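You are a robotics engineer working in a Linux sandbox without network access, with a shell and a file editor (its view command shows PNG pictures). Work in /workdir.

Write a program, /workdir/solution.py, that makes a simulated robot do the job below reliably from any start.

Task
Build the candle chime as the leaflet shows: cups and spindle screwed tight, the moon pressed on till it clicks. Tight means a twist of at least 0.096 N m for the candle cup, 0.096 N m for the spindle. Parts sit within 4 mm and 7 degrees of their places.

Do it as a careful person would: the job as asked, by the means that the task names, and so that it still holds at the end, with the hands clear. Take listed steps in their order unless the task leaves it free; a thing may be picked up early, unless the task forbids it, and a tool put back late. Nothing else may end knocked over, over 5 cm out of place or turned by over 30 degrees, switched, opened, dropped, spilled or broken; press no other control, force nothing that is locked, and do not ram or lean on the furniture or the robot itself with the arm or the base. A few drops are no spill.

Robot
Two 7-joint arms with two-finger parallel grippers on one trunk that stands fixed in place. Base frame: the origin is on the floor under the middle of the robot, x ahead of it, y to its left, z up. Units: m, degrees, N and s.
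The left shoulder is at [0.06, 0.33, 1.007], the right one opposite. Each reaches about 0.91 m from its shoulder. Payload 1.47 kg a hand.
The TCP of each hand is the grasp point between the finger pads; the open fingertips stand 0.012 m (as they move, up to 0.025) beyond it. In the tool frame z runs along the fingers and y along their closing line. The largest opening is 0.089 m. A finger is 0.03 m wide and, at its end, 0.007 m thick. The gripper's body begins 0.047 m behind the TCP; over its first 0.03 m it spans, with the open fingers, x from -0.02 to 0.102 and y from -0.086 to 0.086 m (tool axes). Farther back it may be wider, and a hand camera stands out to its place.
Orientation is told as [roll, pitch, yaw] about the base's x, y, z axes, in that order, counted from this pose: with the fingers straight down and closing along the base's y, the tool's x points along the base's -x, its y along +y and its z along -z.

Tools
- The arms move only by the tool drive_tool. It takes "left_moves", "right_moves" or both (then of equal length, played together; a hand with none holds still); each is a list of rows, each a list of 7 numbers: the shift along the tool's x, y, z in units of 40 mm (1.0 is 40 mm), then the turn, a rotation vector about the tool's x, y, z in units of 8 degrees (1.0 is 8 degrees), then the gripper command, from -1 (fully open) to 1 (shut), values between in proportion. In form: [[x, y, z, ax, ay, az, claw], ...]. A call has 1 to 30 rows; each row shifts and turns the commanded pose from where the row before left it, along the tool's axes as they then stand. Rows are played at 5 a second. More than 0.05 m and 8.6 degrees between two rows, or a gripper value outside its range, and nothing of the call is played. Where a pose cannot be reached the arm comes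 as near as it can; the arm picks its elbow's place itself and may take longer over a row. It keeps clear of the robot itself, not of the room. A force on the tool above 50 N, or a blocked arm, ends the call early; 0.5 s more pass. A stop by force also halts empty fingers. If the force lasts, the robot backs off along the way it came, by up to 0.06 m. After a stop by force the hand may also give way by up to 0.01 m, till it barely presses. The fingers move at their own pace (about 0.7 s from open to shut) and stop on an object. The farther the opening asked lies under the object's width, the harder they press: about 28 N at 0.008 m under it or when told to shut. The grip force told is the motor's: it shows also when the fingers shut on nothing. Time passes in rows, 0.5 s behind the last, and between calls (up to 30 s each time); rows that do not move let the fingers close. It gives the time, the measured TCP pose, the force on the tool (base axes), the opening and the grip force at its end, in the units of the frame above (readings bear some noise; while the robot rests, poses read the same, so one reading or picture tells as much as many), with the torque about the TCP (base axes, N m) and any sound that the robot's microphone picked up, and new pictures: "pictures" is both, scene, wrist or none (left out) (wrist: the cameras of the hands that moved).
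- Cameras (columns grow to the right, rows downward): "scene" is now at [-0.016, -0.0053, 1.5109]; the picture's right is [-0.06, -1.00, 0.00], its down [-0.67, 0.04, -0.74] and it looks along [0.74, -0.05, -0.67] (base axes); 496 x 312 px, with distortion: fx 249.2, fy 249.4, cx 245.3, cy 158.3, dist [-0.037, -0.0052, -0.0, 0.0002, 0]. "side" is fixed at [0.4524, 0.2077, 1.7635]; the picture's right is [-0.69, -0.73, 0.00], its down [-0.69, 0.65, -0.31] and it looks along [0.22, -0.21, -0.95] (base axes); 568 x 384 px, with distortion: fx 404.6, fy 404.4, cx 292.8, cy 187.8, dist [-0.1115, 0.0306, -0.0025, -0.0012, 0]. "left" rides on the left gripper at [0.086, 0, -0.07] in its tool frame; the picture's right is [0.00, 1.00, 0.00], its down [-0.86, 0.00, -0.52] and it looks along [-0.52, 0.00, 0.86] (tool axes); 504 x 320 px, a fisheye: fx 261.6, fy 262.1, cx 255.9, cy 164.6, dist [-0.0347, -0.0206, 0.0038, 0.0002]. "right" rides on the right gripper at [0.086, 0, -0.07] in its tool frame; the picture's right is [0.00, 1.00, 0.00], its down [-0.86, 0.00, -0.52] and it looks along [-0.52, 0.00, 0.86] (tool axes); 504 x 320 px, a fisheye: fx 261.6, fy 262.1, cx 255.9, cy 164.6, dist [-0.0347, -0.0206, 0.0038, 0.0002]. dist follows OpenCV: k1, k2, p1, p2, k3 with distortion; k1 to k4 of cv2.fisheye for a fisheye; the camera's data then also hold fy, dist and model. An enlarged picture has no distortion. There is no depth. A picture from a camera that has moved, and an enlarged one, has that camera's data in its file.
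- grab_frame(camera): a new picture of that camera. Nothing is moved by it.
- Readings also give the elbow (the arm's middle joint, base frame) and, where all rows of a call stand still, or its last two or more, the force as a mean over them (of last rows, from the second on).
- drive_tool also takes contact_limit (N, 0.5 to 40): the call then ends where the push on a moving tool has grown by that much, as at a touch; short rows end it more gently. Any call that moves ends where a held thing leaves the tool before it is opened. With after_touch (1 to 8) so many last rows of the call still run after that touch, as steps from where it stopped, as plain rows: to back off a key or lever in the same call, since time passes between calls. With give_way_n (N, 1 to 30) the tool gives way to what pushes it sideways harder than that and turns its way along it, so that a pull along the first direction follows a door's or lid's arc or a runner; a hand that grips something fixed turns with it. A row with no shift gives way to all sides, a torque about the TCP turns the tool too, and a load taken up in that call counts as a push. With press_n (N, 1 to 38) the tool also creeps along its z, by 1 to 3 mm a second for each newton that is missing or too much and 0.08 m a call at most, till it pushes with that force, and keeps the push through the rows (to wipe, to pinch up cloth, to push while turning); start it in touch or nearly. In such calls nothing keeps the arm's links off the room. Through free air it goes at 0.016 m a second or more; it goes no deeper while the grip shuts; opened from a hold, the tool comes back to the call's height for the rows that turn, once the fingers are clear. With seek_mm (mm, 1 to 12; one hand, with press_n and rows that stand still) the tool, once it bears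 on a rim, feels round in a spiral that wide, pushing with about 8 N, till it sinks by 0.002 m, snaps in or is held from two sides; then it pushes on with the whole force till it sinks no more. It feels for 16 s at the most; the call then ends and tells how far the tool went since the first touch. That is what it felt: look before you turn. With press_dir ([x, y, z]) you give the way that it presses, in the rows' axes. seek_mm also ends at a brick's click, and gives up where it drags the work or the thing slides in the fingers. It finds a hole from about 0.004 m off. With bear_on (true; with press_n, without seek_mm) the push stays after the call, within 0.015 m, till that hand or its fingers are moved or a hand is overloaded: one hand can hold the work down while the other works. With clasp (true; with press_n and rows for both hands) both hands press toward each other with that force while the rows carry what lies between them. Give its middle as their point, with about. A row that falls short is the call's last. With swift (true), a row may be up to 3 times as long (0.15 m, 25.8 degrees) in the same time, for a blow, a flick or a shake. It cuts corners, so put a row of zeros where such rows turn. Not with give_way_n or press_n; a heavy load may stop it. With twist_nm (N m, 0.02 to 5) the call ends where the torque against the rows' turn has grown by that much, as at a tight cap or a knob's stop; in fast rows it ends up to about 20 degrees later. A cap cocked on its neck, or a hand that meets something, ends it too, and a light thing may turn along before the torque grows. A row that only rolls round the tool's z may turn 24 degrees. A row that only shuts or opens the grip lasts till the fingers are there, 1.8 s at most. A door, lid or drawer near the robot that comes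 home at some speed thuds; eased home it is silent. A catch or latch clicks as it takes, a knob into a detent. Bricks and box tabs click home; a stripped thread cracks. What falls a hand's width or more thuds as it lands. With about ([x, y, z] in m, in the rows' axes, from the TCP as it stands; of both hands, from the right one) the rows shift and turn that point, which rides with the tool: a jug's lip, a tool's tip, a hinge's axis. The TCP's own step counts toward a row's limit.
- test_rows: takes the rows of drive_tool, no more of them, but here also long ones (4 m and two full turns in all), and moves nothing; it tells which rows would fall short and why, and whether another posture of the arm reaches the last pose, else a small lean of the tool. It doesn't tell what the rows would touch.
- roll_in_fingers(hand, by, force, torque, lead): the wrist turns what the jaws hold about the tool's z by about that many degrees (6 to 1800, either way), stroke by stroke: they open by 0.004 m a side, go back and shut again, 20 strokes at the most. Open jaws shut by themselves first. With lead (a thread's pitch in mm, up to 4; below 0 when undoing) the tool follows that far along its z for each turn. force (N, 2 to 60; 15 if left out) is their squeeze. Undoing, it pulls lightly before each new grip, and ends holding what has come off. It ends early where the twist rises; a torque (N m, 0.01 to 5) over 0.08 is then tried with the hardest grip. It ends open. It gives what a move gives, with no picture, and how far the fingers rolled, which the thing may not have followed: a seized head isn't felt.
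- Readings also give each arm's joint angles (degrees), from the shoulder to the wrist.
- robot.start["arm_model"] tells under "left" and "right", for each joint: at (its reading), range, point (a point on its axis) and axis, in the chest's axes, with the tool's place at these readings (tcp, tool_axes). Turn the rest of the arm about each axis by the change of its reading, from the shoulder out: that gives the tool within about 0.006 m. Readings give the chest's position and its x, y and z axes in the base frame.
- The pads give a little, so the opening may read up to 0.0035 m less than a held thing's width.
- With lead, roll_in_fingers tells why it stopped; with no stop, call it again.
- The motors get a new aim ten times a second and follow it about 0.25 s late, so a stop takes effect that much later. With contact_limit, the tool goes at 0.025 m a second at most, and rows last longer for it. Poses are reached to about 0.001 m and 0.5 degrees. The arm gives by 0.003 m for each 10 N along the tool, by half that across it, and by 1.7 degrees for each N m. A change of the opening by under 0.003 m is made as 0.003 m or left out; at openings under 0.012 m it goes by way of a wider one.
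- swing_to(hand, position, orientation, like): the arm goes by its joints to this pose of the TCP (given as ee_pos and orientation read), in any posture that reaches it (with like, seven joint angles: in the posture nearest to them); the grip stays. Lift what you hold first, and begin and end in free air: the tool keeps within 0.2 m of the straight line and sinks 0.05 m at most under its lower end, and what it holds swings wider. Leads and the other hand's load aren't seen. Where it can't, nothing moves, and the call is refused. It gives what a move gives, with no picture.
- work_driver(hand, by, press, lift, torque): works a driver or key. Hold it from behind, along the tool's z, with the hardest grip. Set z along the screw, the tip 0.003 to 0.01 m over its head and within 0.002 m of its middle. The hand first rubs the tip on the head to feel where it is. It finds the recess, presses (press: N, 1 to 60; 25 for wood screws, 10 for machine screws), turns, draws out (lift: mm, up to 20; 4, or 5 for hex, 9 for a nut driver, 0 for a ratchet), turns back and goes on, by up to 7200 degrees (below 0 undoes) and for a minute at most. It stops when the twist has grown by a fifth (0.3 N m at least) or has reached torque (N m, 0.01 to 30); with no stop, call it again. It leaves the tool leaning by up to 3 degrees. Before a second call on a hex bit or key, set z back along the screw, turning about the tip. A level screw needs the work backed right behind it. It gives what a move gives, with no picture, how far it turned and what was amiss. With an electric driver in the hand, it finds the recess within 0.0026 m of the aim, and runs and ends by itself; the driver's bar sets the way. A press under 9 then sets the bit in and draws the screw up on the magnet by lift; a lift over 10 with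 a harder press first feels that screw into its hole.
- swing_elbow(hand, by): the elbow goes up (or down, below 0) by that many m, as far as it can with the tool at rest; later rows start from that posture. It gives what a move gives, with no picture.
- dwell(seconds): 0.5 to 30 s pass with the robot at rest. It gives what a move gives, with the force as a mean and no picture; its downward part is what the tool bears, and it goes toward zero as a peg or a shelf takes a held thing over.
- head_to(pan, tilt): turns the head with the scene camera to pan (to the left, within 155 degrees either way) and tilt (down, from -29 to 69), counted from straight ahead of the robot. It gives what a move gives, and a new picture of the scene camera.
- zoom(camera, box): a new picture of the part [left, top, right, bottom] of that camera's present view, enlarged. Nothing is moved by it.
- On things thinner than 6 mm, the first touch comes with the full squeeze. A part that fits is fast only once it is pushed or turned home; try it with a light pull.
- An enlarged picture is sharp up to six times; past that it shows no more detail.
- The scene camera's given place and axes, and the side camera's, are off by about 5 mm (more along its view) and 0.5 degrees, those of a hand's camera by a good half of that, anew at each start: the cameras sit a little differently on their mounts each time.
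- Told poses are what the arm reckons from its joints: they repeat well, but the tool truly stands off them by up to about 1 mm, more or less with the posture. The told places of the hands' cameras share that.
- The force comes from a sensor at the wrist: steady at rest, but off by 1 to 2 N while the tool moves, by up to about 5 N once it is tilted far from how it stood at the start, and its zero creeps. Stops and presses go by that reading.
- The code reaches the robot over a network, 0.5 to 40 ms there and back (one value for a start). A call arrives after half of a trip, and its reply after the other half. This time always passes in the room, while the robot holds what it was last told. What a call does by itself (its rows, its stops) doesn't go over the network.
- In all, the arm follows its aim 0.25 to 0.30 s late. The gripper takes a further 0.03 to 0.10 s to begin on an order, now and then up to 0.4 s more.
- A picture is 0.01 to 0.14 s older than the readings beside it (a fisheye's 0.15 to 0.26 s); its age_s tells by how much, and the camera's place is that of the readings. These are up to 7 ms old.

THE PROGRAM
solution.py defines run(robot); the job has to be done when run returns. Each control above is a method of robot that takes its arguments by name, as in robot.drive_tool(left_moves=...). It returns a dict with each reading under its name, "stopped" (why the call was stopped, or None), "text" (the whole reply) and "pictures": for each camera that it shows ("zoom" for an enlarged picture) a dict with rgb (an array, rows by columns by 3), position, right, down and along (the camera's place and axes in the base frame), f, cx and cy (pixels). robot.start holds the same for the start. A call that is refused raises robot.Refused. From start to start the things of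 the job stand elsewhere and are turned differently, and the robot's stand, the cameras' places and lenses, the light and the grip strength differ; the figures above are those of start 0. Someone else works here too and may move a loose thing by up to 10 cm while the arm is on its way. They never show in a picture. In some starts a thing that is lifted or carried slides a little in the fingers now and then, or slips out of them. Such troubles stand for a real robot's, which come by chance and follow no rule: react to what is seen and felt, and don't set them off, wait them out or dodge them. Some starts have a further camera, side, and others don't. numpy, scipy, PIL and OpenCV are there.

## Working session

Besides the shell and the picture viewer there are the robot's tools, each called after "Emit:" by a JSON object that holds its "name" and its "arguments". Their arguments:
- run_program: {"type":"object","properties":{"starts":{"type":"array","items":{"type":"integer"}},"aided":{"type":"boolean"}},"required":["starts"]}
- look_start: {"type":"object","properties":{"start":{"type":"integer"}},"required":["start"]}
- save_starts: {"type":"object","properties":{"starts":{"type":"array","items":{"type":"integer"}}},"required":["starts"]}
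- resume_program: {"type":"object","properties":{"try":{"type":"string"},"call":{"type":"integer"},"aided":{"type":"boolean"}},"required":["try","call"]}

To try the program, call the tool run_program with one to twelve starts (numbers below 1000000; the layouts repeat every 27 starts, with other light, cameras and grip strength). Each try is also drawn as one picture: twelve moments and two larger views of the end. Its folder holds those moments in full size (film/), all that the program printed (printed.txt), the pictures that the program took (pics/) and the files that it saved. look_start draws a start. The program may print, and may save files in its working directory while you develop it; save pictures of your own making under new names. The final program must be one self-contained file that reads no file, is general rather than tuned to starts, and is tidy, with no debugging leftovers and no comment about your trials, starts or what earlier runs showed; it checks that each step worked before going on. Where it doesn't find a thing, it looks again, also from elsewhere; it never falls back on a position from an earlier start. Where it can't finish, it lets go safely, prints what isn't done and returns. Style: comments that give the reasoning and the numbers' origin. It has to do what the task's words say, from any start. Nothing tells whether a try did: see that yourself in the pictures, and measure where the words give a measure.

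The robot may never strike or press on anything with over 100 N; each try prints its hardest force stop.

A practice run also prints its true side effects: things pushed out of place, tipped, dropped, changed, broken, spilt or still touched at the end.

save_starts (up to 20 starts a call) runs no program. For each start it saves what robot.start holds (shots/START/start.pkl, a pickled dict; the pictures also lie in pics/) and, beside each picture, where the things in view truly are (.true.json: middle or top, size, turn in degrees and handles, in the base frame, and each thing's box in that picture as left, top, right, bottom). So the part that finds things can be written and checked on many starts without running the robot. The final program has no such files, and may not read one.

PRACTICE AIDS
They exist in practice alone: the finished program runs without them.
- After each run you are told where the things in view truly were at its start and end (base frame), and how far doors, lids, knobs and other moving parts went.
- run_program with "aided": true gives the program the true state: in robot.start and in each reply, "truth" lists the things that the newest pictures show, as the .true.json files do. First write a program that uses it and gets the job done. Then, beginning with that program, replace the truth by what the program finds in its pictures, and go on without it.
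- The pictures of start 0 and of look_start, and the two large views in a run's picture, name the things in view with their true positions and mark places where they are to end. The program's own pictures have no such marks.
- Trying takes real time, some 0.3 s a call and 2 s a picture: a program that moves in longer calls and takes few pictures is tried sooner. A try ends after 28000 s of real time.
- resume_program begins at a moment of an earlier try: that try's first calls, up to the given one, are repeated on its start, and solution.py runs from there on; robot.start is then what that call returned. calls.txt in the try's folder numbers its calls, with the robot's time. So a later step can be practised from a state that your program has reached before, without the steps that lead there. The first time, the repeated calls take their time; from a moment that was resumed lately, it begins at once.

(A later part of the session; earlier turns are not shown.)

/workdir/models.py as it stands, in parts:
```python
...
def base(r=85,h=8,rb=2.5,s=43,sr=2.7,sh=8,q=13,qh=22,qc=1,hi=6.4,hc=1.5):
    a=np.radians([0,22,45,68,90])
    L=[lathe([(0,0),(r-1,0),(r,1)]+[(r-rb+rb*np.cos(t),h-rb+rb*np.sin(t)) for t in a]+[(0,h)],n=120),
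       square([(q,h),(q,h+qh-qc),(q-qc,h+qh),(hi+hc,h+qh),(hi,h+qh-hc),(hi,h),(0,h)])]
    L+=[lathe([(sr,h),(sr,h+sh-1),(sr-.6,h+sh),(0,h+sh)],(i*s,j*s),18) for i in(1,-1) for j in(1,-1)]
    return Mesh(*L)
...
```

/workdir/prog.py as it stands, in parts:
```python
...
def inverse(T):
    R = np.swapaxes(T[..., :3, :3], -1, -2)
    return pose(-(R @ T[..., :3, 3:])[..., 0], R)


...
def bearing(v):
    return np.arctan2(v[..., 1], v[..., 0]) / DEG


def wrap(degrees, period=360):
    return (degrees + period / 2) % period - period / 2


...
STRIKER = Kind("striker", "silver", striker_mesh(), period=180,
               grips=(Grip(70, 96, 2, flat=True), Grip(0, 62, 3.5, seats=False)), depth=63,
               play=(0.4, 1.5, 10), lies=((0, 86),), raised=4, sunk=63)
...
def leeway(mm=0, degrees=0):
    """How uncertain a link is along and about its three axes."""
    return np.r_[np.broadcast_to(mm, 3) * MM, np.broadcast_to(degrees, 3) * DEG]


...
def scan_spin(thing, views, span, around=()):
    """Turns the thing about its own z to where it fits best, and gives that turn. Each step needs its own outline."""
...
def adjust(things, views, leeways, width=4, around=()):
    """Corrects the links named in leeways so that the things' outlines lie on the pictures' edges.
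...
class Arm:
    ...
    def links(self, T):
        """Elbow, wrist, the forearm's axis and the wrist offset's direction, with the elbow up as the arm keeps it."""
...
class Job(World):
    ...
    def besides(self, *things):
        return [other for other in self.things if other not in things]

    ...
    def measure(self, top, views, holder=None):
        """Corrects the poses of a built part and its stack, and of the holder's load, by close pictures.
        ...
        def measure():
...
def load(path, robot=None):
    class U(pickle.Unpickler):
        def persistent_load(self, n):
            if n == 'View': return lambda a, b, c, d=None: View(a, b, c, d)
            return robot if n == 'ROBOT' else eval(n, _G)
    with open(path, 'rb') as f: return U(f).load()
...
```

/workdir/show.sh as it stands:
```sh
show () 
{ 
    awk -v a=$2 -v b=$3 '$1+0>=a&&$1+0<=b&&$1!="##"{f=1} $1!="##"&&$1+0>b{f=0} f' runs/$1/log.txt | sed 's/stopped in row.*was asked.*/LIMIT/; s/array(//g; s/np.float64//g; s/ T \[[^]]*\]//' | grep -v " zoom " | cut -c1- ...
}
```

View /workdir/runs/032_start89/film.png

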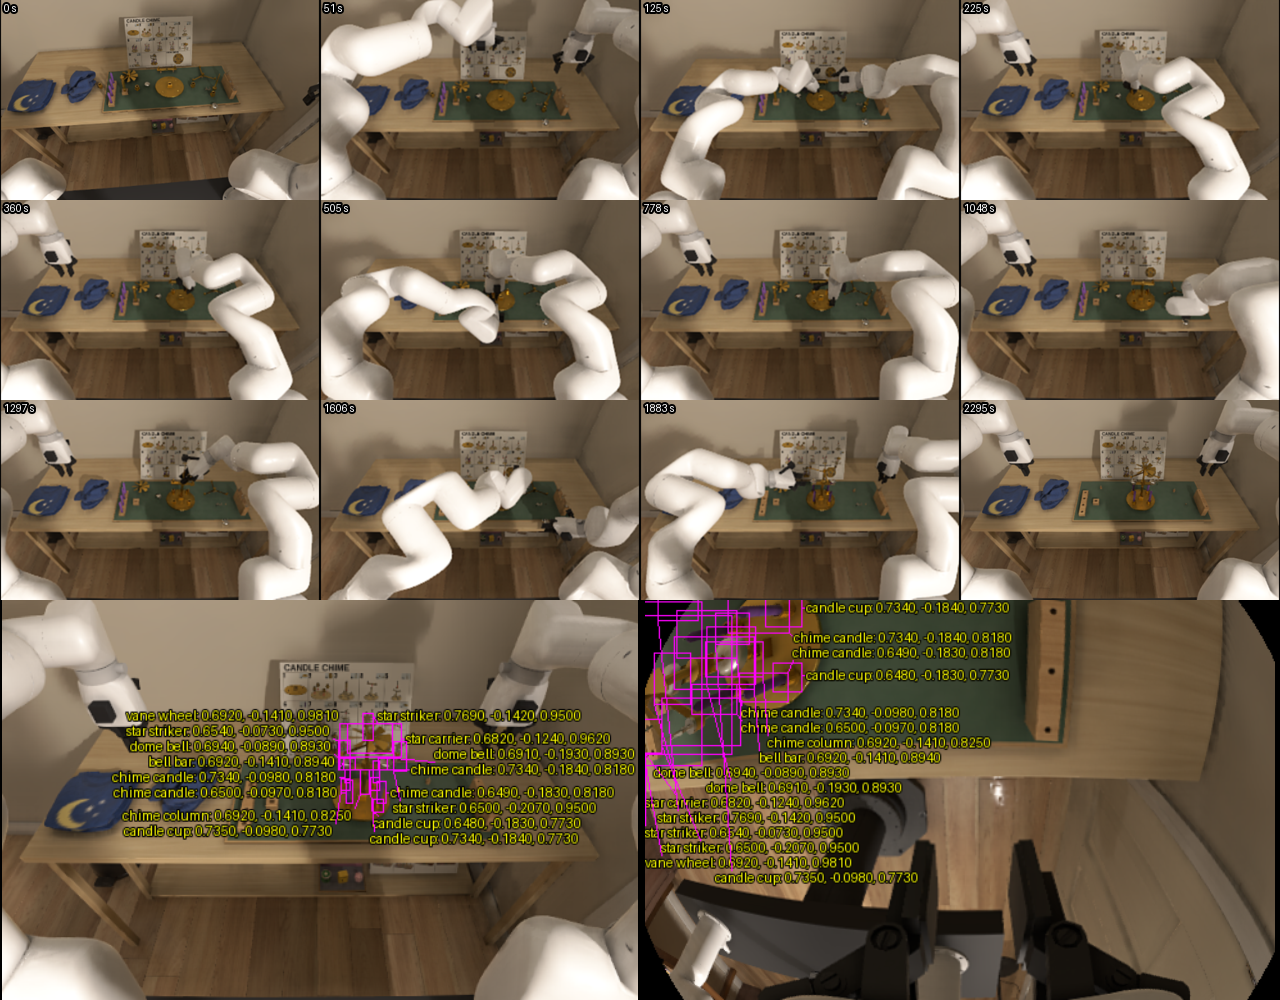

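```bash
cd /workdir; . ./show.sh; grep -n "======== align" runs/032_start89/log.txt; n=$(grep -n "======== align star carrier" runs/032_start89/log.txt | sed -n 2p | cut -d: -f1); sed -n "$n,+62p" runs/032_start89/log.txt | sed 's/array(//g; s/np.float64//g; s/ T \[[^]]*\]//' | grep -v " zoom " | cut -c1-250; ls runs/032_start89/v10*
```

```text
1066:## ======== align star carrier t 1778.5 wall 2421
1169:## ======== align striker t 1919.4 wall 2640
1175:## ======== align striker t 1924.4 wall 2646
1181:## ======== align striker t 1929.7 wall 2652
1187:## ======== align star carrier t 1933.2 wall 2657
1297:## ======== align vane wheel t 2071.8 wall 2841
1357:## ======== align moon t 2189.8 wall 3018
1399:## ======== align star carrier t 2246.7 wall 3073
1405:## ======== align striker t 2249.7 wall 3078
1411:## ======== align striker t 2253.0 wall 3082
1417:## ======== align striker t 2261.3 wall 3092
1423:## ======== align star carrier t 2271.3 wall 3105
1429:## ======== align vane wheel t 2276.7 wall 3111
## ======== align star carrier t 1933.2 wall 2657
871 t 1936.6 r 8  p [0.6331, -0.1995, 1.0756] F [0.53, -0.5, 0.11] w 0.016 j [2, 8, 1, 99, 34, 61, 19]  
## measure   {'base': (0.91, 360), 'colu': (0.96, 6), 'spin': (0.81, 384), 'star': (0.82, 704), 'stri': (0.71, 364)} base [ 692.65 -139.55  749.77] 0.5 ('lean', [-0.3, -0.2])) obs [[0., 0., 0.])]
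## align 1 55.5
874 t 1941.0 l 11  p [0.7076, -0.0806, 1.0403] F [0.96, 0.18, 0.64] w 0.0476 j [34, 36, -17, 82, 104, 54, -135]  
## measure   {'base': (0.92, 281), 'colu': (0.96, 3), 'spin': (0.81, 214), 'star': (0.74, 793), 'stri': (0.73, 640)} base [ 692.32 -139.45  749.86] 0.5 ('lean', [-0.2, -0.1])) obs [[ 0.2,  0.7, -1.3])]
## align 2 55.6
## plan star carrier right w 16 cost 0.3 lean 11 head [-9. 46.] centre [ 0.   0.  10.5] op 30
878 t 1948.8 l 15  p [0.5886, 0.3969, 1.0475] F [-0.3, 1.2, -0.4] w 0.0476 j [36, 16, -50, 90, 12, 80, -15]  
879 t 1949.8 r 1  p [0.6331, -0.1997, 1.0758] F [0.39, -0.36, 0.06] w 0.0299 j [2, 8, 1, 99, 34, 61, 19]  
880 t 1952.3 r 9  p [0.6703, -0.1362, 1.0348] F [0.0, -0.41, 0.61] w 0.0299 j [18, 25, 2, 75, -6, 70, 31]  
## measure   {'base': (0.85, 438), 'colu': (0.69, 82), 'spin': (0.77, 234), 'star': (0.78, 684), 'stri': (0.71, 208)} base [ 692.11 -140.64  750.03] 0.3 ('lean', [0.1, 0. ])) obs [[0., 0., 0.])]
883 t 1954.3 r 1  p [0.6734, -0.1371, 1.028] F [-0.1, 0.0, 0.7] w 0.0299 j [18, 26, 2, 75, -6, 70, 30]  
884 t 1957.3 r 12 {'contact_limit': 5} p [0.6817, -0.1386, 0.9803] F [-0.1, -0.3, 0.7] w 0.0299 j [17, 28, 2, 79, -6, 63, 30]  
885 t 1961.0 r 15  p [0.6843, -0.1477, 0.9804] F [0.03, -0.21, 0.47] w 0.0156 j [5, 29, 13, 79, -1, 63, -31]  
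886 t 1963.8 r 10  p [0.6781, -0.1549, 1.035] F [-0.25, -0.18, 0.35] w 0.0299 j [4, 27, 14, 73, -1, 71, -31]  
887 t 1965.9 r 6  p [0.6128, -0.1032, 1.049] F [-0.33, -0.18, 0.5] w 0.0299 j [10, 14, 15, 89, -7, 65, -23]  
## measure   {'base': (0.93, 272), 'colu': (0.57, 10), 'spin': (0.76, 162), 'star': (0.74, 702), 'stri': (0.65, 152)} base [ 691.56 -139.41  749.91] 0.4 ('lean', [0.1, 0.2])) obs [[0., 0., 0.])]
## align 1 5.3
890 t 1971.7 l 14  p [0.6736, 0.006, 1.0334] F [0.43, 0.62, 0.3] w 0.0476 j [26, 34, -20, 78, 74, 75, -78]  
## measure   {'base': (0.93, 459), 'colu': (0.76, 14), 'spin': (0.75, 496), 'star': (0.73, 1055), 'stri': (0.62, 486)} base [ 691.62 -139.54  749.63] 0.5 ('lean', [0.1, 0.1])) obs [[-0.8, -0.6, -1.5])]
## align 2 5.6
## plan star carrier right w 16 cost 0.6 lean 13 head [-10.  -4.] centre [0. 0. 9.] op 30
894 t 1978.1 l 11  p [0.5907, 0.3969, 1.0462] F [-0.3, 1.0, -0.3] w 0.0476 j [36, 16, -50, 90, 12, 80, -16]  
895 t 1978.9 r 1  p [0.6127, -0.1033, 1.0495] F [-0.06, -0.2, 0.43] w 0.0299 j [10, 14, 15, 89, -7, 65, -23]  
896 t 1982.2 r 13  p [0.6874, -0.1386, 1.0272] F [0.1, -0.27, 0.45] w 0.0299 j [13, 27, 8, 74, -12, 68, 34]  
## measure   {'base': (0.91, 384), 'colu': (0.76, 18), 'spin': (0.77, 218), 'star': (0.76, 550), 'stri': (0.79, 432)} base [ 692.01 -140.74  749.64] 0.4 ('lean', [-0.1,  0.1])) obs [[0., 0., 0.])]
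899 t 1984.3 r 1  p [0.6898, -0.1393, 1.0202] F [-0.2, -0.1, 0.6] w 0.0299 j [13, 28, 8, 74, -11, 67, 33]  
900 t 1987.2 r 12 {'contact_limit': 5} p [0.7003, -0.1415, 0.9741] F [-0.2, -0.4, 0.5] w 0.0299 j [13, 31, 8, 78, -12, 61, 33]  
901 t 1989.2 r 5  p [0.7003, -0.1406, 0.9744] F [0.2, -0.22, 0.7] w 0.0153 j [11, 30, 9, 78, -11, 60, 27]  
902 t 1992.0 r 10  p [0.6881, -0.1402, 1.0275] F [-0.11, -0.17, 0.45] w 0.0303 j [12, 27, 9, 75, -10, 67, 27]  
903 t 1994.5 r 8  p [0.6718, -0.2262, 1.0573] F [-0.07, -0.35, 0.43] w 0.0303 j [0, 23, 10, 75, 4, 75, 17]  
## measure   {'base': (0.88, 556), 'colu': (0.79, 130), 'spin': (0.75, 330), 'star': (0.82, 694), 'stri': (0.79, 374)} base [ 691.54 -140.33  749.32] 0.0 ('lean', [-0.1,  0. ])) obs [[0., 0., 0.])]
## align 1 2.7
906 t 1999.7 l 15  p [0.6843, -0.0526, 1.038] F [0.12, 0.38, 0.12] w 0.0476 j [55, 33, -34, 78, 31, 45, 14]  
## measure   {'base': (0.86, 729), 'colu': (0.71, 127), 'spin': (0.79, 494), 'star': (0.79, 1013), 'stri': (0.74, 537)} base [ 691.59 -140.14  749.58] -0.7 ('lean', [-0.1, -0. ])) obs [[-0.5,  0. , -1.4])]
## align 2 2.2
## plan star carrier right w 16 cost 0.3 lean 13 head [-2.  1.] centre [ 0.   0.  10.3] op 30
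910 t 2006.8 l 12  p [0.5891, 0.3956, 1.0454] F [-0.1, 0.7, -0.6] w 0.0476 j [36, 16, -51, 91, 13, 80, -16]  
911 t 2007.6 r 1  p [0.6717, -0.2262, 1.0572] F [-0.02, -0.22, 0.29] w 0.0303 j [0, 23, 10, 75, 4, 75, 17]  
912 t 2009.5 r 6  p [0.6859, -0.139, 1.0379] F [0.08, -0.05, 0.38] w 0.0303 j [12, 26, 10, 74, -10, 68, 24]  
## measure   {'base': (0.9, 348), 'colu': (0.64, 40), 'spin': (0.72, 214), 'star': (0.75, 634), 'stri': (0.75, 372)} base [ 692.18 -140.53  749.49] -1.0 ('lean', [-0.1,  0.1])) obs [[0., 0., 0.])]
runs/032_start89/v1001_measure.jpg
runs/032_start89/v1006_measure.jpg
runs/032_start89/v1013_measure.jpg
runs/032_start89/v1016_measure.jpg
runs/032_start89/v1026_measure.jpg
runs/032_start89/v1029_measure.jpg
runs/032_start89/v1032_measure.jpg
runs/032_start89/v1035_measure.jpg
runs/032_start89/v1038_measure.jpg
runs/032_start89/v1041_measure.jpg
runs/032_start89/v1045_measure.jpg
```

```bash
cd /workdir; sed -n "1399,1430p" runs/032_start89/log.txt | sed 's/array(//g; s/np.float64//g; s/ T \[[^]]*\]//' | grep -v " zoom " | cut -c1-250; cat m2.py; python3 m2.py runs/032_start89/v1029_measure.jpg runs/032_start89/v1032_measure.jpg runs/032_start89/v1035_measure.jpg
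```

```text
## ======== align star carrier t 2246.7 wall 3073
1024 t 2249.7 r 10  p [0.7203, -0.2575, 1.0282] F [0.62, 0.12, 0.12] w 0.0296 j [-16, 27, 18, 81, 26, 60, -51]  
## measure   {'base': (0.83, 435), 'colu': (0.67, 125), 'spin': (0.72, 116), 'star': (0.76, 428), 'stri': (0.72, 372)} base [ 692.01 -141.18  748.85] -1.1 ('lean', [-0.4,  0.1])) obs [[0., 0., 0.])]
## align 1 -0.3
## ======== align striker t 2249.7 wall 3078
1027 t 2253.0 r 6  p [0.7543, -0.2221, 1.0204] F [0.46, -0.21, -0.01] w 0.0296 j [-13, 34, 17, 74, 32, 58, -32]  
## measure   {'base': (0.82, 545), 'colu': (0.78, 341), 'spin': (0.77, 156), 'star': (0.85, 351), 'stri': (0.78, 602)} base [ 692.66 -141.68  749.56] -0.2 ('lean', [-0.6,  0.3])) obs [[0., 0., 0.])]
## align 1 -0.0
## ======== align striker t 2253.0 wall 3082
1030 t 2261.3 r 21  p [0.6483, -0.0177, 1.1122] F [0.1, 0.02, 0.13] w 0.0296 j [22, 21, 13, 76, -21, 62, -24]  
## measure   {'base': (0.79, 413), 'colu': (0.74, 97), 'spin': (0.71, 334), 'star': (0.71, 399), 'stri': (0.62, 344)} base [ 692.3  -142.92  749.64] -0.3 ('lean', [0.2, 0.2])) obs [[0., 0., 0.])]
## align 1 2.6
## ======== align striker t 2261.3 wall 3092
1033 t 2271.3 r 26  p [0.6239, -0.2846, 0.9395] F [0.77, -0.32, -0.3] w 0.0296 j [-28, 11, 22, 120, 59, 42, -97]  
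## measure  SPUN {'base': (0.78, 506), 'colu': (0.76, 200), 'spin': (0.82, 400), 'star': (0.7, 516), 'stri': (0.77, 580)} base [ 691.17 -139.45  748.98] -0.1 ('lean', [-0.3, -0.2])) obs [[0., 0., 0.])]
## align 1 -4.6
## ======== align star carrier t 2271.3 wall 3105
1036 t 2276.7 r 7  p [0.6896, -0.2652, 1.0193] F [0.32, 0.0, 0.21] w 0.0296 j [-23, 17, 21, 101, 45, 49, -80]  
## measure   {'base': (0.9, 290), 'colu': (0.83, 4), 'spin': (0.64, 67), 'star': (0.75, 462), 'stri': (0.78, 426)} base [ 691.72 -140.25  748.62] -0.2 ('lean', [-0.4, -0. ])) obs [[0., 0., 0.])]
## align 1 0.5
## ======== align vane wheel t 2276.7 wall 3111
1039 t 2280.2 r 6  p [0.709, -0.2433, 1.0047] F [0.44, -0.13, -0.21] w 0.0296 j [-23, 32, 23, 80, 37, 66, -92]  
import sys
from PIL import Image
fs=sys.argv[1:]; ims=[Image.open(f) for f in fs]
o=Image.new('RGB',(2016,504*((len(fs)+1)//2)))
for k,i in enumerate(ims):
    s=min(1008/i.width,504/i.height); o.paste(i.resize((int(i.width*s),int(i.height*s))),(k%2*1008,k//2*504))
o.save('/workdir/o.png')
```

View /workdir/o.png

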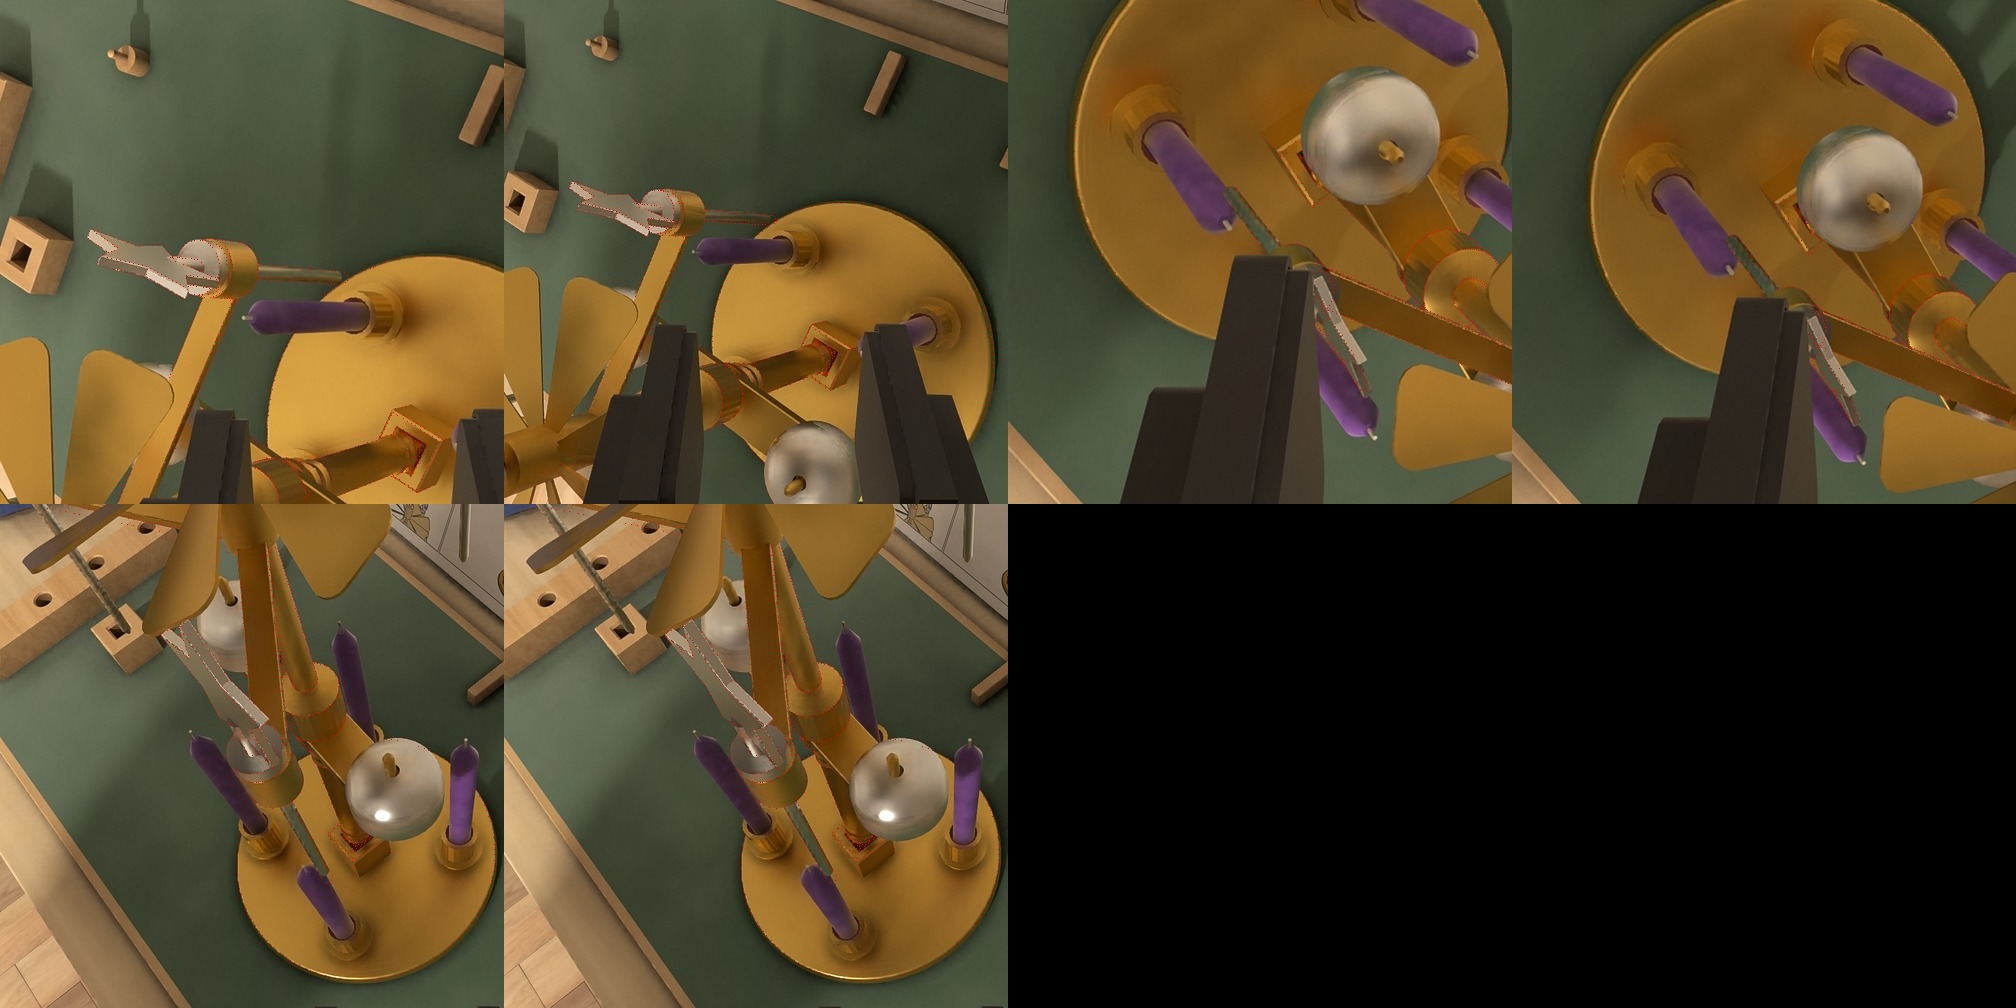

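```bash
cd /workdir; . ./show.sh; show 032_start65 684 745 260; echo; show 032_start64 935 1030 260
```

```text
## measure   {'base': (0.79, 667), 'cup': (0.57, 951)} base [689.83 -39.72 748.77] 0.2 obs [[-0.6, -0.2,  0.8])]
## check candle 0.73 evidence 165 [ 0.54 -0.25 -0.73] [-0.36  0.    0.  ]
## ======== fit bell t 1535.2 wall 2074
686 t 1538.6 r 6  p [0.568, -0.1461, 0.8311] F [-1.28, -2.31, 0.88] w 0.0233 j [40, 22, -35, 129, 101, 54, -43]  
## recognise bell 74 [-0.01  0.04  1.  ] 74 [-0.01  0.04  1.  ]
## refind bell 0.79 [ 607.22 -158.65  756.47] tilt 2.3 yaw 0
## plan bell right w 35.5 cost 1.7 lean 40 head [99. 66.] centre [0.  0.  6.6] op 52
688 t 1559.5 l 15  p [0.5894, 0.3963, 1.0457] F [0.8, -0.6, 0.0] w 0.0281 j [-2, 11, -6, 91, 2, 79, -8]  
689 t 1560.7 r 1  p [0.5678, -0.1457, 0.8313] F [-1.4, -2.28, 1.09] w 0.0511 j [40, 22, -35, 129, 101, 54, -43]  
690 t 1566.2 r 20  p [0.6123, -0.1957, 0.8231] F [-0.59, -2.12, -0.12] w 0.0511 j [28, 39, -34, 98, 62, 74, -133]  
## refind bell 0.65 [ 607.4  -160.08  758.89] tilt 1.4 yaw 0
## plan bell right w 35.5 cost 1.1 lean 40 head [88. 75.] centre [0.  0.  6.1] op 48
692 t 1575.8 r 1  p [0.6123, -0.1956, 0.823] F [-0.84, -1.96, -0.3] w 0.0485 j [28, 39, -34, 98, 62, 74, -133]  
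693 t 1577.4 r 5  p [0.6046, -0.1986, 0.8217] F [-0.9, -2.02, 0.04] w 0.0485 j [32, 34, -36, 108, 69, 66, -132]  
## refind bell 0.59 [ 607.37 -159.43  757.97] tilt 1.5 yaw 0
695 t 1578.5 r 1  p [0.6055, -0.1936, 0.8149] F [-0.9, -2.1, 0.0] w 0.0485 j [32, 35, -35, 107, 70, 66, -132]  
696 t 1581.5 r 12 {'contact_limit': 5} p [0.6071, -0.1633, 0.7783] F [-0.8, -2.1, 0.3] w 0.0485 j [32, 39, -32, 106, 74, 62, -133]  
697 t 1582.5 r 1  p [0.6081, -0.1641, 0.7787] F [-0.83, -2.06, 0.26] w 0.0263 j [32, 39, -32, 106, 74, 62, -133]  
## TROUBLE the fingers shut to 26 mm instead of 36
698 t 1585.3 r 10  p [0.6054, -0.1986, 0.821] F [-1.03, -2.02, 0.38] w 0.0485 j [31, 34, -36, 107, 69, 66, -132]  
699 t 1588.4 r 12  p [0.591, -0.3964, 1.047] F [-0.5, 0.5, 0.6] w 0.0485 j [49, 25, -72, 89, 24, 83, -23]  
700 swing_elbow {'hand': 'right', 'by': 0.019500768071960328} 1589.6 [36, 17, -51, 90, 13, 80, -16] [0.591, -0.3965, 1.0471] 
701 t 1590.8 r 3  p [0.591, -0.3965, 1.047] F [-0.3, 0.4, 0.57] w 0.0485 j [36, 17, -52, 90, 13, 80, -16]  
705 t 1592.9 l 6  p [0.6276, 0.3173, 1.1118] F [0.42, -0.72, -0.25] w 0.0281 j [4, 3, -2, 95, -1, 63, 0]  
707 t 1595.8 l 10  p [0.6531, 0.0403, 1.1177] F [-0.09, -0.66, -0.57] w 0.0281 j [25, 19, 8, 78, -22, 62, 40]  
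709 t 1598.5 l 10  p [0.5901, 0.3957, 1.0463] F [0.7, -0.8, -0.1] w 0.0281 j [-3, 11, -4, 90, 1, 79, -8]  
710 t 1600.8 r 7  p [0.6384, -0.4074, 1.1432] F [-0.61, 0.05, 1.63] w 0.0485 j [30, 11, -50, 85, 28, 73, -18]  
712 t 1603.8 r 11  p [0.6218, -0.1041, 1.1238] F [-0.66, 1.1, 1.51] w 0.0485 j [57, 16, -39, 80, 3, 70, 15]  
714 t 1606.3 r 8  p [0.5891, -0.3961, 1.0478] F [-0.5, 0.5, 0.5] w 0.0485 j [35, 16, -49, 90, 12, 80, -15]  
715 t 1619.6 r 10  p [0.5424, -0.2496, 0.8347] F [0.18, 0.21, -0.68] w 0.0485 j [41, 32, -38, 101, 18, 72, -7]  
## recognise bell 5 [ 0.4  -0.17  0.9 ] 70 [ 0.02 -0.01  1.  ]
## refind bell 0.76 [ 576.81 -207.42  759.24] tilt 1.4 yaw 174
## plan bell right w 35.5 cost 0.8 lean 14 head [143.  67.] centre [0. 0. 6.] op 48
717 t 1624.5 r 1  p [0.5424, -0.2497, 0.8348] F [0.01, 0.0, -0.38] w 0.0485 j [41, 32, -38, 101, 18, 72, -7]  
718 t 1629.4 r 21  p [0.5839, -0.2123, 0.8322] F [-0.26, -0.46, -0.18] w 0.0485 j [17, 30, -10, 98, 17, 65, -144]  
## refind bell 0.59 [ 576.39 -207.    758.15] tilt 1.0 yaw 174
720 t 1630.5 r 1  p [0.5796, -0.2083, 0.824] F [-0.1, -0.6, -0.2] w 0.0485 j [18, 30, -10, 100, 16, 62, -143]  
721 t 1633.5 r 12 {'contact_limit': 5} p [0.5711, -0.2026, 0.7783] F [-0.2, -0.5, 0.0] w 0.0485 j [18, 33, -8, 104, 18, 55, -144]  
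722 t 1634.5 r 1  p [0.5711, -0.202, 0.778] F [-0.18, -0.42, 0.0] w 0.0359 j [18, 33, -8, 104, 18, 55, -144]  
723 t 1635.6 r 3  p [0.5708, -0.2018, 0.793] F [-0.3, -0.2, -0.5] w 0.0359 j [18, 31, -9, 104, 17, 57, -143]  
724 t 1639.0 l 10  p [0.6053, 0.0548, 0.8818] F [-0.4, 0.6, -1.5] w 0.0281 j [11, 19, 12, 123, 139, 31, -106]  
725 t 1643.2 r 16  p [0.6921, -0.0845, 0.9532] F [-0.64, 0.05, 0.53] w 0.0359 j [30, 37, -18, 72, 24, 65, -60]  
## measure   {'base': (0.83, 341), 'colu': (0.69, 207), 'bell': (0.59, 316)} base [689.91 -40.01 750.23] 0.3 ('lean', [ 0.1, -0. ])) ('held', [ 0.8,  0.1, -0.4, -0.6, -1.6, -0.1]), 0.0) obs [[-0.1,  1.8,  0.3])]
729 t 1646.4 r 6  p [0.6928, -0.087, 0.9422] F [-0.72, -0.18, 0.53] w 0.0359 j [30, 37, -20, 75, 27, 63, -62]  
## measure   {'base': (0.84, 358), 'colu': (0.7, 207), 'bell': (0.64, 314)} base [690.12 -39.63 750.93] 0.6 ('lean', [0.1, 0. ])) ('held', [ 0.8,  0.1, -0.4, -0.8, -1.1, -0.2]), 0.0) obs [[ 0.5,  1.7, -0.2])]
733 t 1649.0 r 3  p [0.6928, -0.087, 0.9421] F [-0.73, -0.11, 0.59] w 0.0359 j [30, 37, -20, 75, 27, 63, -62]  
734 t 1651.2 r 8 {'contact_limit': 3} p [0.693, -0.0862, 0.9344] F [-0.8, -0.2, 0.5] w 0.0359 j [30, 38, -19, 74, 27, 63, -62]  
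735 t 1653.2 r 7 {'contact_limit': 3} p [0.693, -0.0859, 0.9168] F [-0.8, -0.1, 0.6] w 0.0359 j [30, 38, -19, 76, 28, 61, -63]  
736 t 1655.4 r 6 {'contact_limit': 3} p [0.6936, -0.0871, 0.9125] F [-0.8, -0.5, 1.7] w 0.0359 j [30, 39, -19, 76, 28, 60, -63] LIMIT
## seated -0.2 0.0
737 t 1658.2 r 10  p [0.6878, -0.0998, 0.9655] F [-0.88, -0.3, 0.8] w 0.0481 j [29, 34, -19, 74, 26, 66, -62]  
## measure   {'base': (0.79, 378), 'colu': (0.7, 219), 'bell': (0.52, 887)} base [689.71 -39.61 750.6 ] 0.7 ('lean', [-0. , -0.2])) obs [[-0.3,  1.6, -0. ])]
## check bell 0.59 evidence 143 [-0.35 -0.33  1.06] [-0.22  1.25  0.01]
## ======== fit bell t 1658.2 wall 2208
741 t 1665.2 l 15  p [0.691, 0.1367, 0.8042] F [0.38, -0.22, -0.4] w 0.0281 j [31, 43, -20, 88, 28, 44, 21]  
## recognise bell 44 [-0.01 -0.04  1.  ] 45 [-0.01 -0.04  1.  ]
## refind bell 0.64 [744.64  97.78 756.71] tilt 2.3 yaw 0
## plan bell left w 35.5 cost 1.9 lean 41 head [-73. -85.] centre [0.  0.  6.6] op 50
743 t 1686.6 r 9  p [0.5881, -0.395, 1.0468] F [-0.7, 1.2, 0.5] w 0.0481 j [29, 13, -41, 91, 9, 79, -13]  
744 t 1687.6 l 1  p [0.691, 0.1367, 0.804] F [0.4, -0.25, -0.21] w 0.05 j [31, 43, -20, 88, 28, 44, 21]  
745 t 1691.7 l 17  p [0.7316, 0.1347, 0.8211] F [0.37, -0.1, -0.84] w 0.05 j [2, 46, 8, 84, 46, 42, -99]  

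935 t 2075.0 r 19  p [0.5933, 0.1673, 0.8477] F [0.14, -0.8, -0.2] w 0.0137 j [31, 47, 14, 76, -3, 40, 25]  
936 t 2075.9 l 1  p [0.5883, 0.3958, 1.0479] F [1.07, 0.58, 0.17] w 0.0179 j [5, 11, -14, 90, 3, 79, -9]  
937 t 2078.7 l 11  p [0.6414, 0.2408, 0.8708] F [1.43, 0.36, -0.06] w 0.0179 j [-9, 40, -2, 87, 56, 81, -41]  
## measure   {'moon': (0.68, 524)} base [692.36 -40.27 749.81] 0.7 ('held', [ 1. ,  0. , -1.5,  0. ,  1.6,  0.2]), 0.0) obs [[ 0.1,  0.2, -0.1])]
940 t 2080.6 l 1  p [0.6415, 0.2408, 0.871] F [0.97, 0.76, -0.06] w 0.0179 j [-9, 40, -2, 87, 56, 81, -41]  
941 t 2082.1 l 4  p [0.6424, 0.2398, 0.8737] F [1.11, 0.71, -0.23] w 0.0179 j [-9, 40, -1, 88, 56, 81, -43]  
## measure   {'moon': (0.69, 522)} base [692.36 -40.27 749.81] 0.7 ('held', [ 0.9,  0. , -1.3, -0.1,  1.7,  0.2]), 0.0) obs [[ 0.1,  0.2, -0.1])]
944 t 2084.1 l 1  p [0.6417, 0.2326, 0.8687] F [0.9, 0.9, -0.2] w 0.0179 j [-9, 41, -1, 88, 56, 80, -44]  
945 t 2087.0 l 12 {'contact_limit': 5} p [0.6383, 0.1933, 0.8434] F [1.2, 0.8, 0.1] w 0.0179 j [-6, 42, 1, 91, 59, 75, -45]  
946 t 2087.9 l 1  p [0.6384, 0.1935, 0.8434] F [1.25, 0.81, 0.17] w 0.0023 j [-6, 42, 1, 91, 59, 75, -45]  
947 t 2090.7 r 10  p [0.5849, 0.1501, 0.8999] F [-0.29, -0.56, 0.27] w 0.026 j [30, 40, 15, 80, -2, 44, 24]  
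948 t 2094.1 r 12  p [0.5802, -0.0389, 1.0065] F [-0.3, -0.7, 0.5] w 0.026 j [57, 6, -21, 118, -58, 36, 141]  
949 t 2095.8 l 16  p [0.6439, 0.1833, 0.9546] F [1.1, 0.4, -0.7] w 0.0 j [-8, 31, 4, 91, 58, 78, -59] stopped in row 4 (left hand): the held thing left the tool; the commanded pose is now the measured one 
## TROUBLE the moon has left the fingers
950 t 2098.5 l 10  p [0.6458, 0.2302, 0.9833] F [0.96, 0.61, 0.13] w 0.0179 j [-12, 31, 3, 86, 56, 85, -57]  
951 t 2101.1 l 9  p [0.5894, 0.3959, 1.0482] F [1.1, 0.4, 0.2] w 0.0179 j [2, 11, -10, 90, 2, 79, -8]  
952 t 2103.9 r 10  p [0.5897, -0.3953, 1.048] F [-0.3, 0.2, -0.2] w 0.026 j [35, 16, -49, 90, 12, 80, -15]  
956 t 2106.4 l 8  p [0.653, 0.2803, 1.1283] F [1.07, 0.58, 0.53] w 0.0179 j [6, 0, -5, 102, 18, 48, -6]  
958 t 2109.0 l 9  p [0.6444, 0.0757, 1.1336] F [0.88, 0.51, 0.42] w 0.0179 j [24, 22, 5, 67, -13, 76, 26]  
960 t 2111.4 l 9  p [0.5907, 0.3961, 1.0483] F [1.1, -0.1, 0.7] w 0.0179 j [-1, 11, -6, 90, 1, 79, -8]  
961 t 2113.4 r 6  p [0.632, -0.3965, 1.1422] F [-0.13, -0.3, 0.45] w 0.026 j [36, 10, -49, 86, 11, 71, -12]  
963 t 2116.0 r 9  p [0.6261, -0.1575, 1.1467] F [-0.36, -0.37, 0.13] w 0.026 j [52, 18, -42, 73, 9, 80, 12]  
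965 t 2118.0 r 7  p [0.5904, -0.3955, 1.0467] F [-0.4, -0.5, 0.1] w 0.026 j [35, 16, -49, 90, 12, 80, -16]  
966 t 2151.4 l 14  p [0.6142, -0.0276, 1.0387] F [1.14, 0.32, 0.68] w 0.0179 j [37, 30, 11, 74, -46, 74, 9]  
967 t 2155.6 r 16  p [0.7393, -0.151, 0.98] F [0.44, -0.82, -0.31] w 0.026 j [11, 41, -20, 85, 98, 81, -122]  
## measure   {'base': (0.97, 104), 'colu': (0.72, 6), 'spin': (0.72, 233), 'star': (0.75, 501), 'vane': (0.79, 1228)} base [692.13 -40.05 749.61] 0.7 ('lean', [-0. , -0.3])) obs [[-0.5, -0.4, -0.7])]
## check moon None evidence 0 [-0.  0.  1.] [-0.    0.    0.04]
971 t 2169.9 l 15  p [0.5921, 0.127, 0.818] F [1.33, 0.31, -0.16] w 0.0179 j [8, 34, 11, 95, 4, 58, -4]  
## recognise moon 86 [ 0.14 -0.98 -0.1 ] 86 [ 0.14 -0.98 -0.1 ]
## refind moon 0.74 [603.38 132.61 753.89] tilt 96.0 yaw -170
## plan moon
## plan moon left w 14 cost 1.3 lean 87 head [-82. -82.] centre [0.  0.  7.7] op 29
## plan moon right w 2.3 cost 0.9 lean 70 head [91. 91.] centre [-6.9  0.  32.3] op 16
973 t 2200.9 l 1  p [0.5921, 0.127, 0.8181] F [0.98, 0.29, 0.19] w 0.0289 j [8, 34, 11, 95, 4, 58, -4]  
974 t 2204.8 l 15  p [0.6026, 0.1421, 0.8343] F [1.24, 0.42, 0.42] w 0.0289 j [9, 33, 15, 95, -18, 60, -49]  
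## refind moon 0.68 [603.89 132.44 755.16] tilt 95.1 yaw -170
976 t 2207.7 l 1  p [0.6031, 0.1454, 0.8286] F [1.1, 0.5, 0.4] w 0.0289 j [8, 33, 16, 96, -18, 58, -50]  
977 t 2210.6 l 12 {'contact_limit': 5} p [0.6006, 0.1512, 0.7816] F [1.1, 0.4, 0.3] w 0.0289 j [8, 36, 14, 98, -20, 52, -48]  
978 t 2212.4 l 1  p [0.6026, 0.1502, 0.7877] F [0.42, 0.53, 6.0] w 0.0 j [8, 36, 15, 98, -19, 52, -49]  
## TROUBLE the fingers shut to 0 mm instead of 14
979 t 2215.5 l 10  p [0.6023, 0.1434, 0.8365] F [1.01, 0.57, 0.29] w 0.0289 j [8, 32, 16, 95, -18, 60, -50]  
980 t 2218.8 l 13  p [0.59, 0.3959, 1.0472] F [0.7, 0.4, 0.2] w 0.0289 j [-7, 11, 0, 90, 0, 79, -7]  
981 t 2222.2 r 13  p [0.5899, -0.3969, 1.0471] F [-0.1, -0.8, 0.2] w 0.026 j [34, 15, -48, 90, 12, 80, -15]  
985 t 2224.3 l 7  p [0.6315, 0.3229, 1.1418] F [1.12, 0.28, 0.62] w 0.0289 j [-1, 6, 4, 86, -6, 71, 3]  
987 t 2226.9 l 9  p [0.6485, 0.0856, 1.1412] F [1.23, 0.09, 0.65] w 0.0289 j [16, 15, 13, 78, -18, 66, 32]  
989 t 2229.5 l 9  p [0.5896, 0.3961, 1.0473] F [0.9, 0.5, 0.5] w 0.0289 j [-7, 11, 0, 91, 0, 78, -7]  
990 t 2231.5 r 6  p [0.6341, -0.3466, 1.1404] F [0.08, -0.26, 0.6] w 0.026 j [42, 7, -46, 89, 2, 68, -4]  
992 t 2233.9 r 8  p [0.6651, -0.1516, 1.1393] F [0.05, -0.16, 0.04] w 0.026 j [53, 17, -41, 79, 5, 65, 19]  
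994 t 2236.0 r 7  p [0.5892, -0.3955, 1.0468] F [-0.4, -0.2, -0.4] w 0.026 j [34, 15, -48, 90, 11, 80, -15]  
995 t 2252.1 l 14  p [0.655, -0.0205, 1.0617] F [1.19, 0.04, 0.3] w 0.0289 j [10, 29, 15, 76, 33, 60, 25]  
996 t 2255.9 r 14  p [0.6991, -0.1185, 1.0309] F [0.28, -0.42, -0.44] w 0.026 j [33, 18, -29, 109, 107, 51, -115]  
## measure   {'base': (0.88, 174), 'colu': (0.74, 33), 'spin': (0.73, 292), 'star': (0.75, 362), 'vane': (0.8, 1060)} base [691.85 -40.68 749.8 ] -0.7 ('lean', [ 0. , -0.2])) obs [[-0.3, -0.4, -0.9])]
## check moon None evidence 0 [0. 0. 1.] [0.   0.   0.04]
1000 t 2271.3 l 14  p [0.5578, 0.1438, 0.8158] F [0.98, 0.49, 0.3] w 0.0289 j [1, 23, 11, 117, 38, 43, 6]  
## recognise moon 117 [ 0.16 -0.98 -0.1 ] 118 [ 0.16 -0.98 -0.1 ]
## refind moon 0.79 [605.05 132.22 754.17] tilt 95.8 yaw -169
## plan moon
## plan moon left w 14 cost 1.3 lean 87 head [-81. -81.] centre [0.  0.  7.5] op 26
## plan moon right w 2.3 cost 0.8 lean 67 head [90. 90.] centre [-6.7  0.  32.2] op 16
1002 t 2302.6 l 1  p [0.5576, 0.1438, 0.8158] F [0.93, 0.51, 0.44] w 0.026 j [1, 23, 11, 117, 38, 43, 6]  
1003 t 2307.2 l 19  p [0.6026, 0.1429, 0.8352] F [1.28, 0.47, 0.33] w 0.026 j [10, 32, 14, 96, -17, 58, -49]  
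## refind moon 0.76 [605.34 132.64 754.77] tilt 96.1 yaw -169
1005 t 2309.8 l 1  p [0.6024, 0.1445, 0.8274] F [0.8, 0.4, 0.6] w 0.026 j [10, 32, 13, 97, -18, 57, -48]  
1006 t 2312.8 l 12 {'contact_limit': 5} p [0.6008, 0.1516, 0.7816] F [1.0, 0.4, 0.6] w 0.026 j [10, 36, 12, 99, -20, 51, -47]  
1007 t 2313.7 l 1  p [0.6009, 0.1517, 0.7817] F [1.06, 0.53, 0.7] w 0.0137 j [10, 36, 12, 99, -20, 51, -47]  
1008 t 2314.8 l 3  p [0.6008, 0.1514, 0.7962] F [0.7, 0.5, -0.1] w 0.0137 j [10, 34, 12, 99, -19, 53, -48]  
1009 t 2319.4 l 16  p [0.5593, -0.1571, 0.8781] F [1.11, 0.43, 0.53] w 0.0137 j [54, 34, -3, 104, -122, 39, 23]  
1010 t 2320.4 r 1  p [0.6992, -0.1187, 1.0308] F [0.2, -0.99, -0.69] w 0.016 j [33, 18, -29, 109, 107, 51, -115]  
1011 t 2329.9 r 26  p [0.5782, -0.2803, 0.9129] F [0.5, -0.9, -0.4] w 0.016 j [14, 44, -41, 82, 61, 112, 61]  
1012 swing_elbow {'hand': 'right', 'by': 0.020599761699530594} 2331.1 [1, 39, -20, 83, 51, 103, 66] [0.5781, -0.2803, 0.913] 
1013 t 2332.2 r 3  p [0.5782, -0.2803, 0.9128] F [0.08, -1.01, -0.66] w 0.016 j [1, 39, -20, 83, 51, 103, 66]  
1014 t 2333.9 r 6  p [0.5759, -0.2551, 0.8844] F [0.42, -0.78, -0.64] w 0.016 j [1, 37, -20, 97, 63, 96, 77]  
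## measure   {'moon': (0.74, 510)} base [691.85 -40.68 749.8 ] -0.7 ('held', [ 0.9, -0.1,  0.3,  0. ,  1.1,  0.6]), 0.1) obs [[ 0.1, -0.5,  0. ])]
1017 t 2335.8 r 1  p [0.5759, -0.2551, 0.8844] F [0.18, -0.82, -0.65] w 0.016 j [1, 37, -20, 97, 63, 96, 77]  
1018 t 2337.2 r 4  p [0.5759, -0.2571, 0.8818] F [0.39, -0.56, -0.26] w 0.016 j [0, 38, -19, 95, 63, 98, 78]  
## measure   {'moon': (0.74, 514)} base [691.85 -40.68 749.8 ] -0.7 ('held', [ 0.9, -0. ,  0.1,  0. ,  1. ,  0.6]), 0.1) obs [[ 0.1, -0.3,  0. ])]
1021 t 2339.1 r 1  p [0.5756, -0.2502, 0.8784] F [0.1, -1.1, -0.4] w 0.016 j [1, 38, -19, 95, 63, 97, 78]  
1022 t 2342.0 r 12 {'contact_limit': 5} p [0.5672, -0.2074, 0.8588] F [0.2, -1.0, -0.4] w 0.016 j [4, 38, -17, 100, 66, 92, 77]  
1023 t 2343.2 r 1  p [0.5671, -0.2087, 0.8587] F [0.1, -1.19, -0.33] w 0.0023 j [4, 38, -17, 100, 66, 92, 77]  
1024 t 2345.9 l 10  p [0.5096, -0.1426, 0.8968] F [0.98, 0.6, 0.44] w 0.0256 j [56, 25, -1, 115, -120, 43, 23]  
1025 t 2349.0 l 10  p [0.6586, 0.0274, 1.0735] F [0.8, 0.2, 0.4] w 0.0256 j [35, 15, -4, 95, -29, 40, -131]  
1026 t 2364.0 r 30  p [0.6687, -0.1436, 1.0844] F [0.4, -1.0, -0.6] w 0.0023 j [6, 21, -8, 88, 64, 74, -98]  
1027 t 2366.3 r 9  p [0.6914, -0.0556, 1.0613] F [0.41, -0.52, -1.11] w 0.0023 j [9, 35, -4, 74, 72, 79, -106]  
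## measure   {'base': (0.75, 61), 'colu': (0.74, 105), 'spin': (0.69, 243), 'star': (0.73, 406), 'vane': (0.79, 854), 'moon': (0.6, 411)} base [692.36 -42.38 749.88] -0.7 ('lean', [0.1, 0.4])) ('held', [-0.9,  1.1,  1.5, -0. , -0.8, -1.8]), 0.0) obs [[-0.1,  1
```

```bash
cd /workdir; cat > u5.py <<'EOF'
import sys, glob
from prog import *
import prog
for f in sys.argv[1:]:
    job, views, things = load(f); job.robot=None; prog.JOB = job
    seat = things[-1]
    h = lambda: round(float(wrap(-90 - bearing((inverse(job.base.pose) @ seat.pose)[:3,0]), 180)),1)
    a = h()
    d = scan_spin(seat, views, 30, job.besides(seat))
    b = h()
    sh = job.measure(seat, views)[seat]
    print(f, seat.kind.name, a, 'scan', d, b, '->', h(), round(sh,2))
EOF
python3 u5.py runs/032_start89/m10{29,32,35}.pk $(ls runs/032_start60/m*.pk | tail -6 | head -3) | grep -v "^##"
```

```text
runs/032_start89/m1029.pk striker -0.0 scan 0 -0.0 -> 0.2 0.78
runs/032_start89/m1032.pk striker 2.6 scan 0 2.6 -> 2.8 0.62
runs/032_start89/m1035.pk striker -4.6 scan 0 -4.6 -> -4.5 0.77
runs/032_start60/m1004.pk striker 2.2 scan 0 2.2 -> 2.2 0.71
runs/032_start60/m1007.pk striker 5.1 scan 0 5.1 -> 5.0 0.71
runs/032_start60/m1010.pk striker 1.2 scan 0 1.2 -> 1.4 0.75
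```

```bash
cd /workdir; cat > u6.py <<'EOF'
import sys, glob
from prog import *
import prog
for f in sys.argv[1:]:
    job, views, things = load(f); job.robot=None; prog.JOB = job
    out=[]
    for seat in [s for s in job.built if s.kind is STRIKER]:
        h = lambda: round(float(wrap(-90 - bearing((inverse(job.base.pose) @ seat.pose)[:3,0]), 180)),1)
        a = h()
        d = scan_spin(seat, views, 30, job.besides(seat))
        sh, n = adjust([seat], views, {seat.links[-1]: leeway((.5,.5,.5),(1.5,1.5,10))}, 3, job.besides(seat))[0]
        out.append((a, h(), round(float(sh),2), int(n)))
    print(f[-8:], out)
EOF
python3 u6.py runs/032_start89/m{0921,0924,10*}.pk 2>&1 | grep -v "^##"; ls runs/032_start89/m09*.pk | tr '\n' ' '
```

```text
m0921.pk [(-0.6, -0.6, 0.75, 468), (7.7, 7.7, 0.72, 380), (-6.3, -6.4, 0.72, 62)]
Traceback (most recent call last):
  File "/workdir/u6.py", line 5, in <module>
    job, views, things = load(f); job.robot=None; prog.JOB = job
                         ~~~~^^^
  File "/workdir/prog.py", line 2473, in load
    with open(path, 'rb') as f: return U(f).load()
         ~~~~^^^^^^^^^^^^
FileNotFoundError: [Errno 2] No such file or directory: 'runs/032_start89/m0924.pk'
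runs/032_start89/m0905.pk runs/032_start89/m0909.pk runs/032_start89/m0914.pk runs/032_start89/m0921.pk runs/032_start89/m0930.pk runs/032_start89/m0939.pk runs/032_start89/m0943.pk runs/032_start89/m0951.pk runs/032_start89/m0954.pk runs/032_start89/m0956.pk runs/032_start89/m0960.pk runs/032_start89/m0970.pk runs/032_start89/m0974.pk runs/032_start89/m0983.pk runs/032_start89/m0987.pk runs/032_start89/m0994.pk runs/032_start89/m0997.pk 
```

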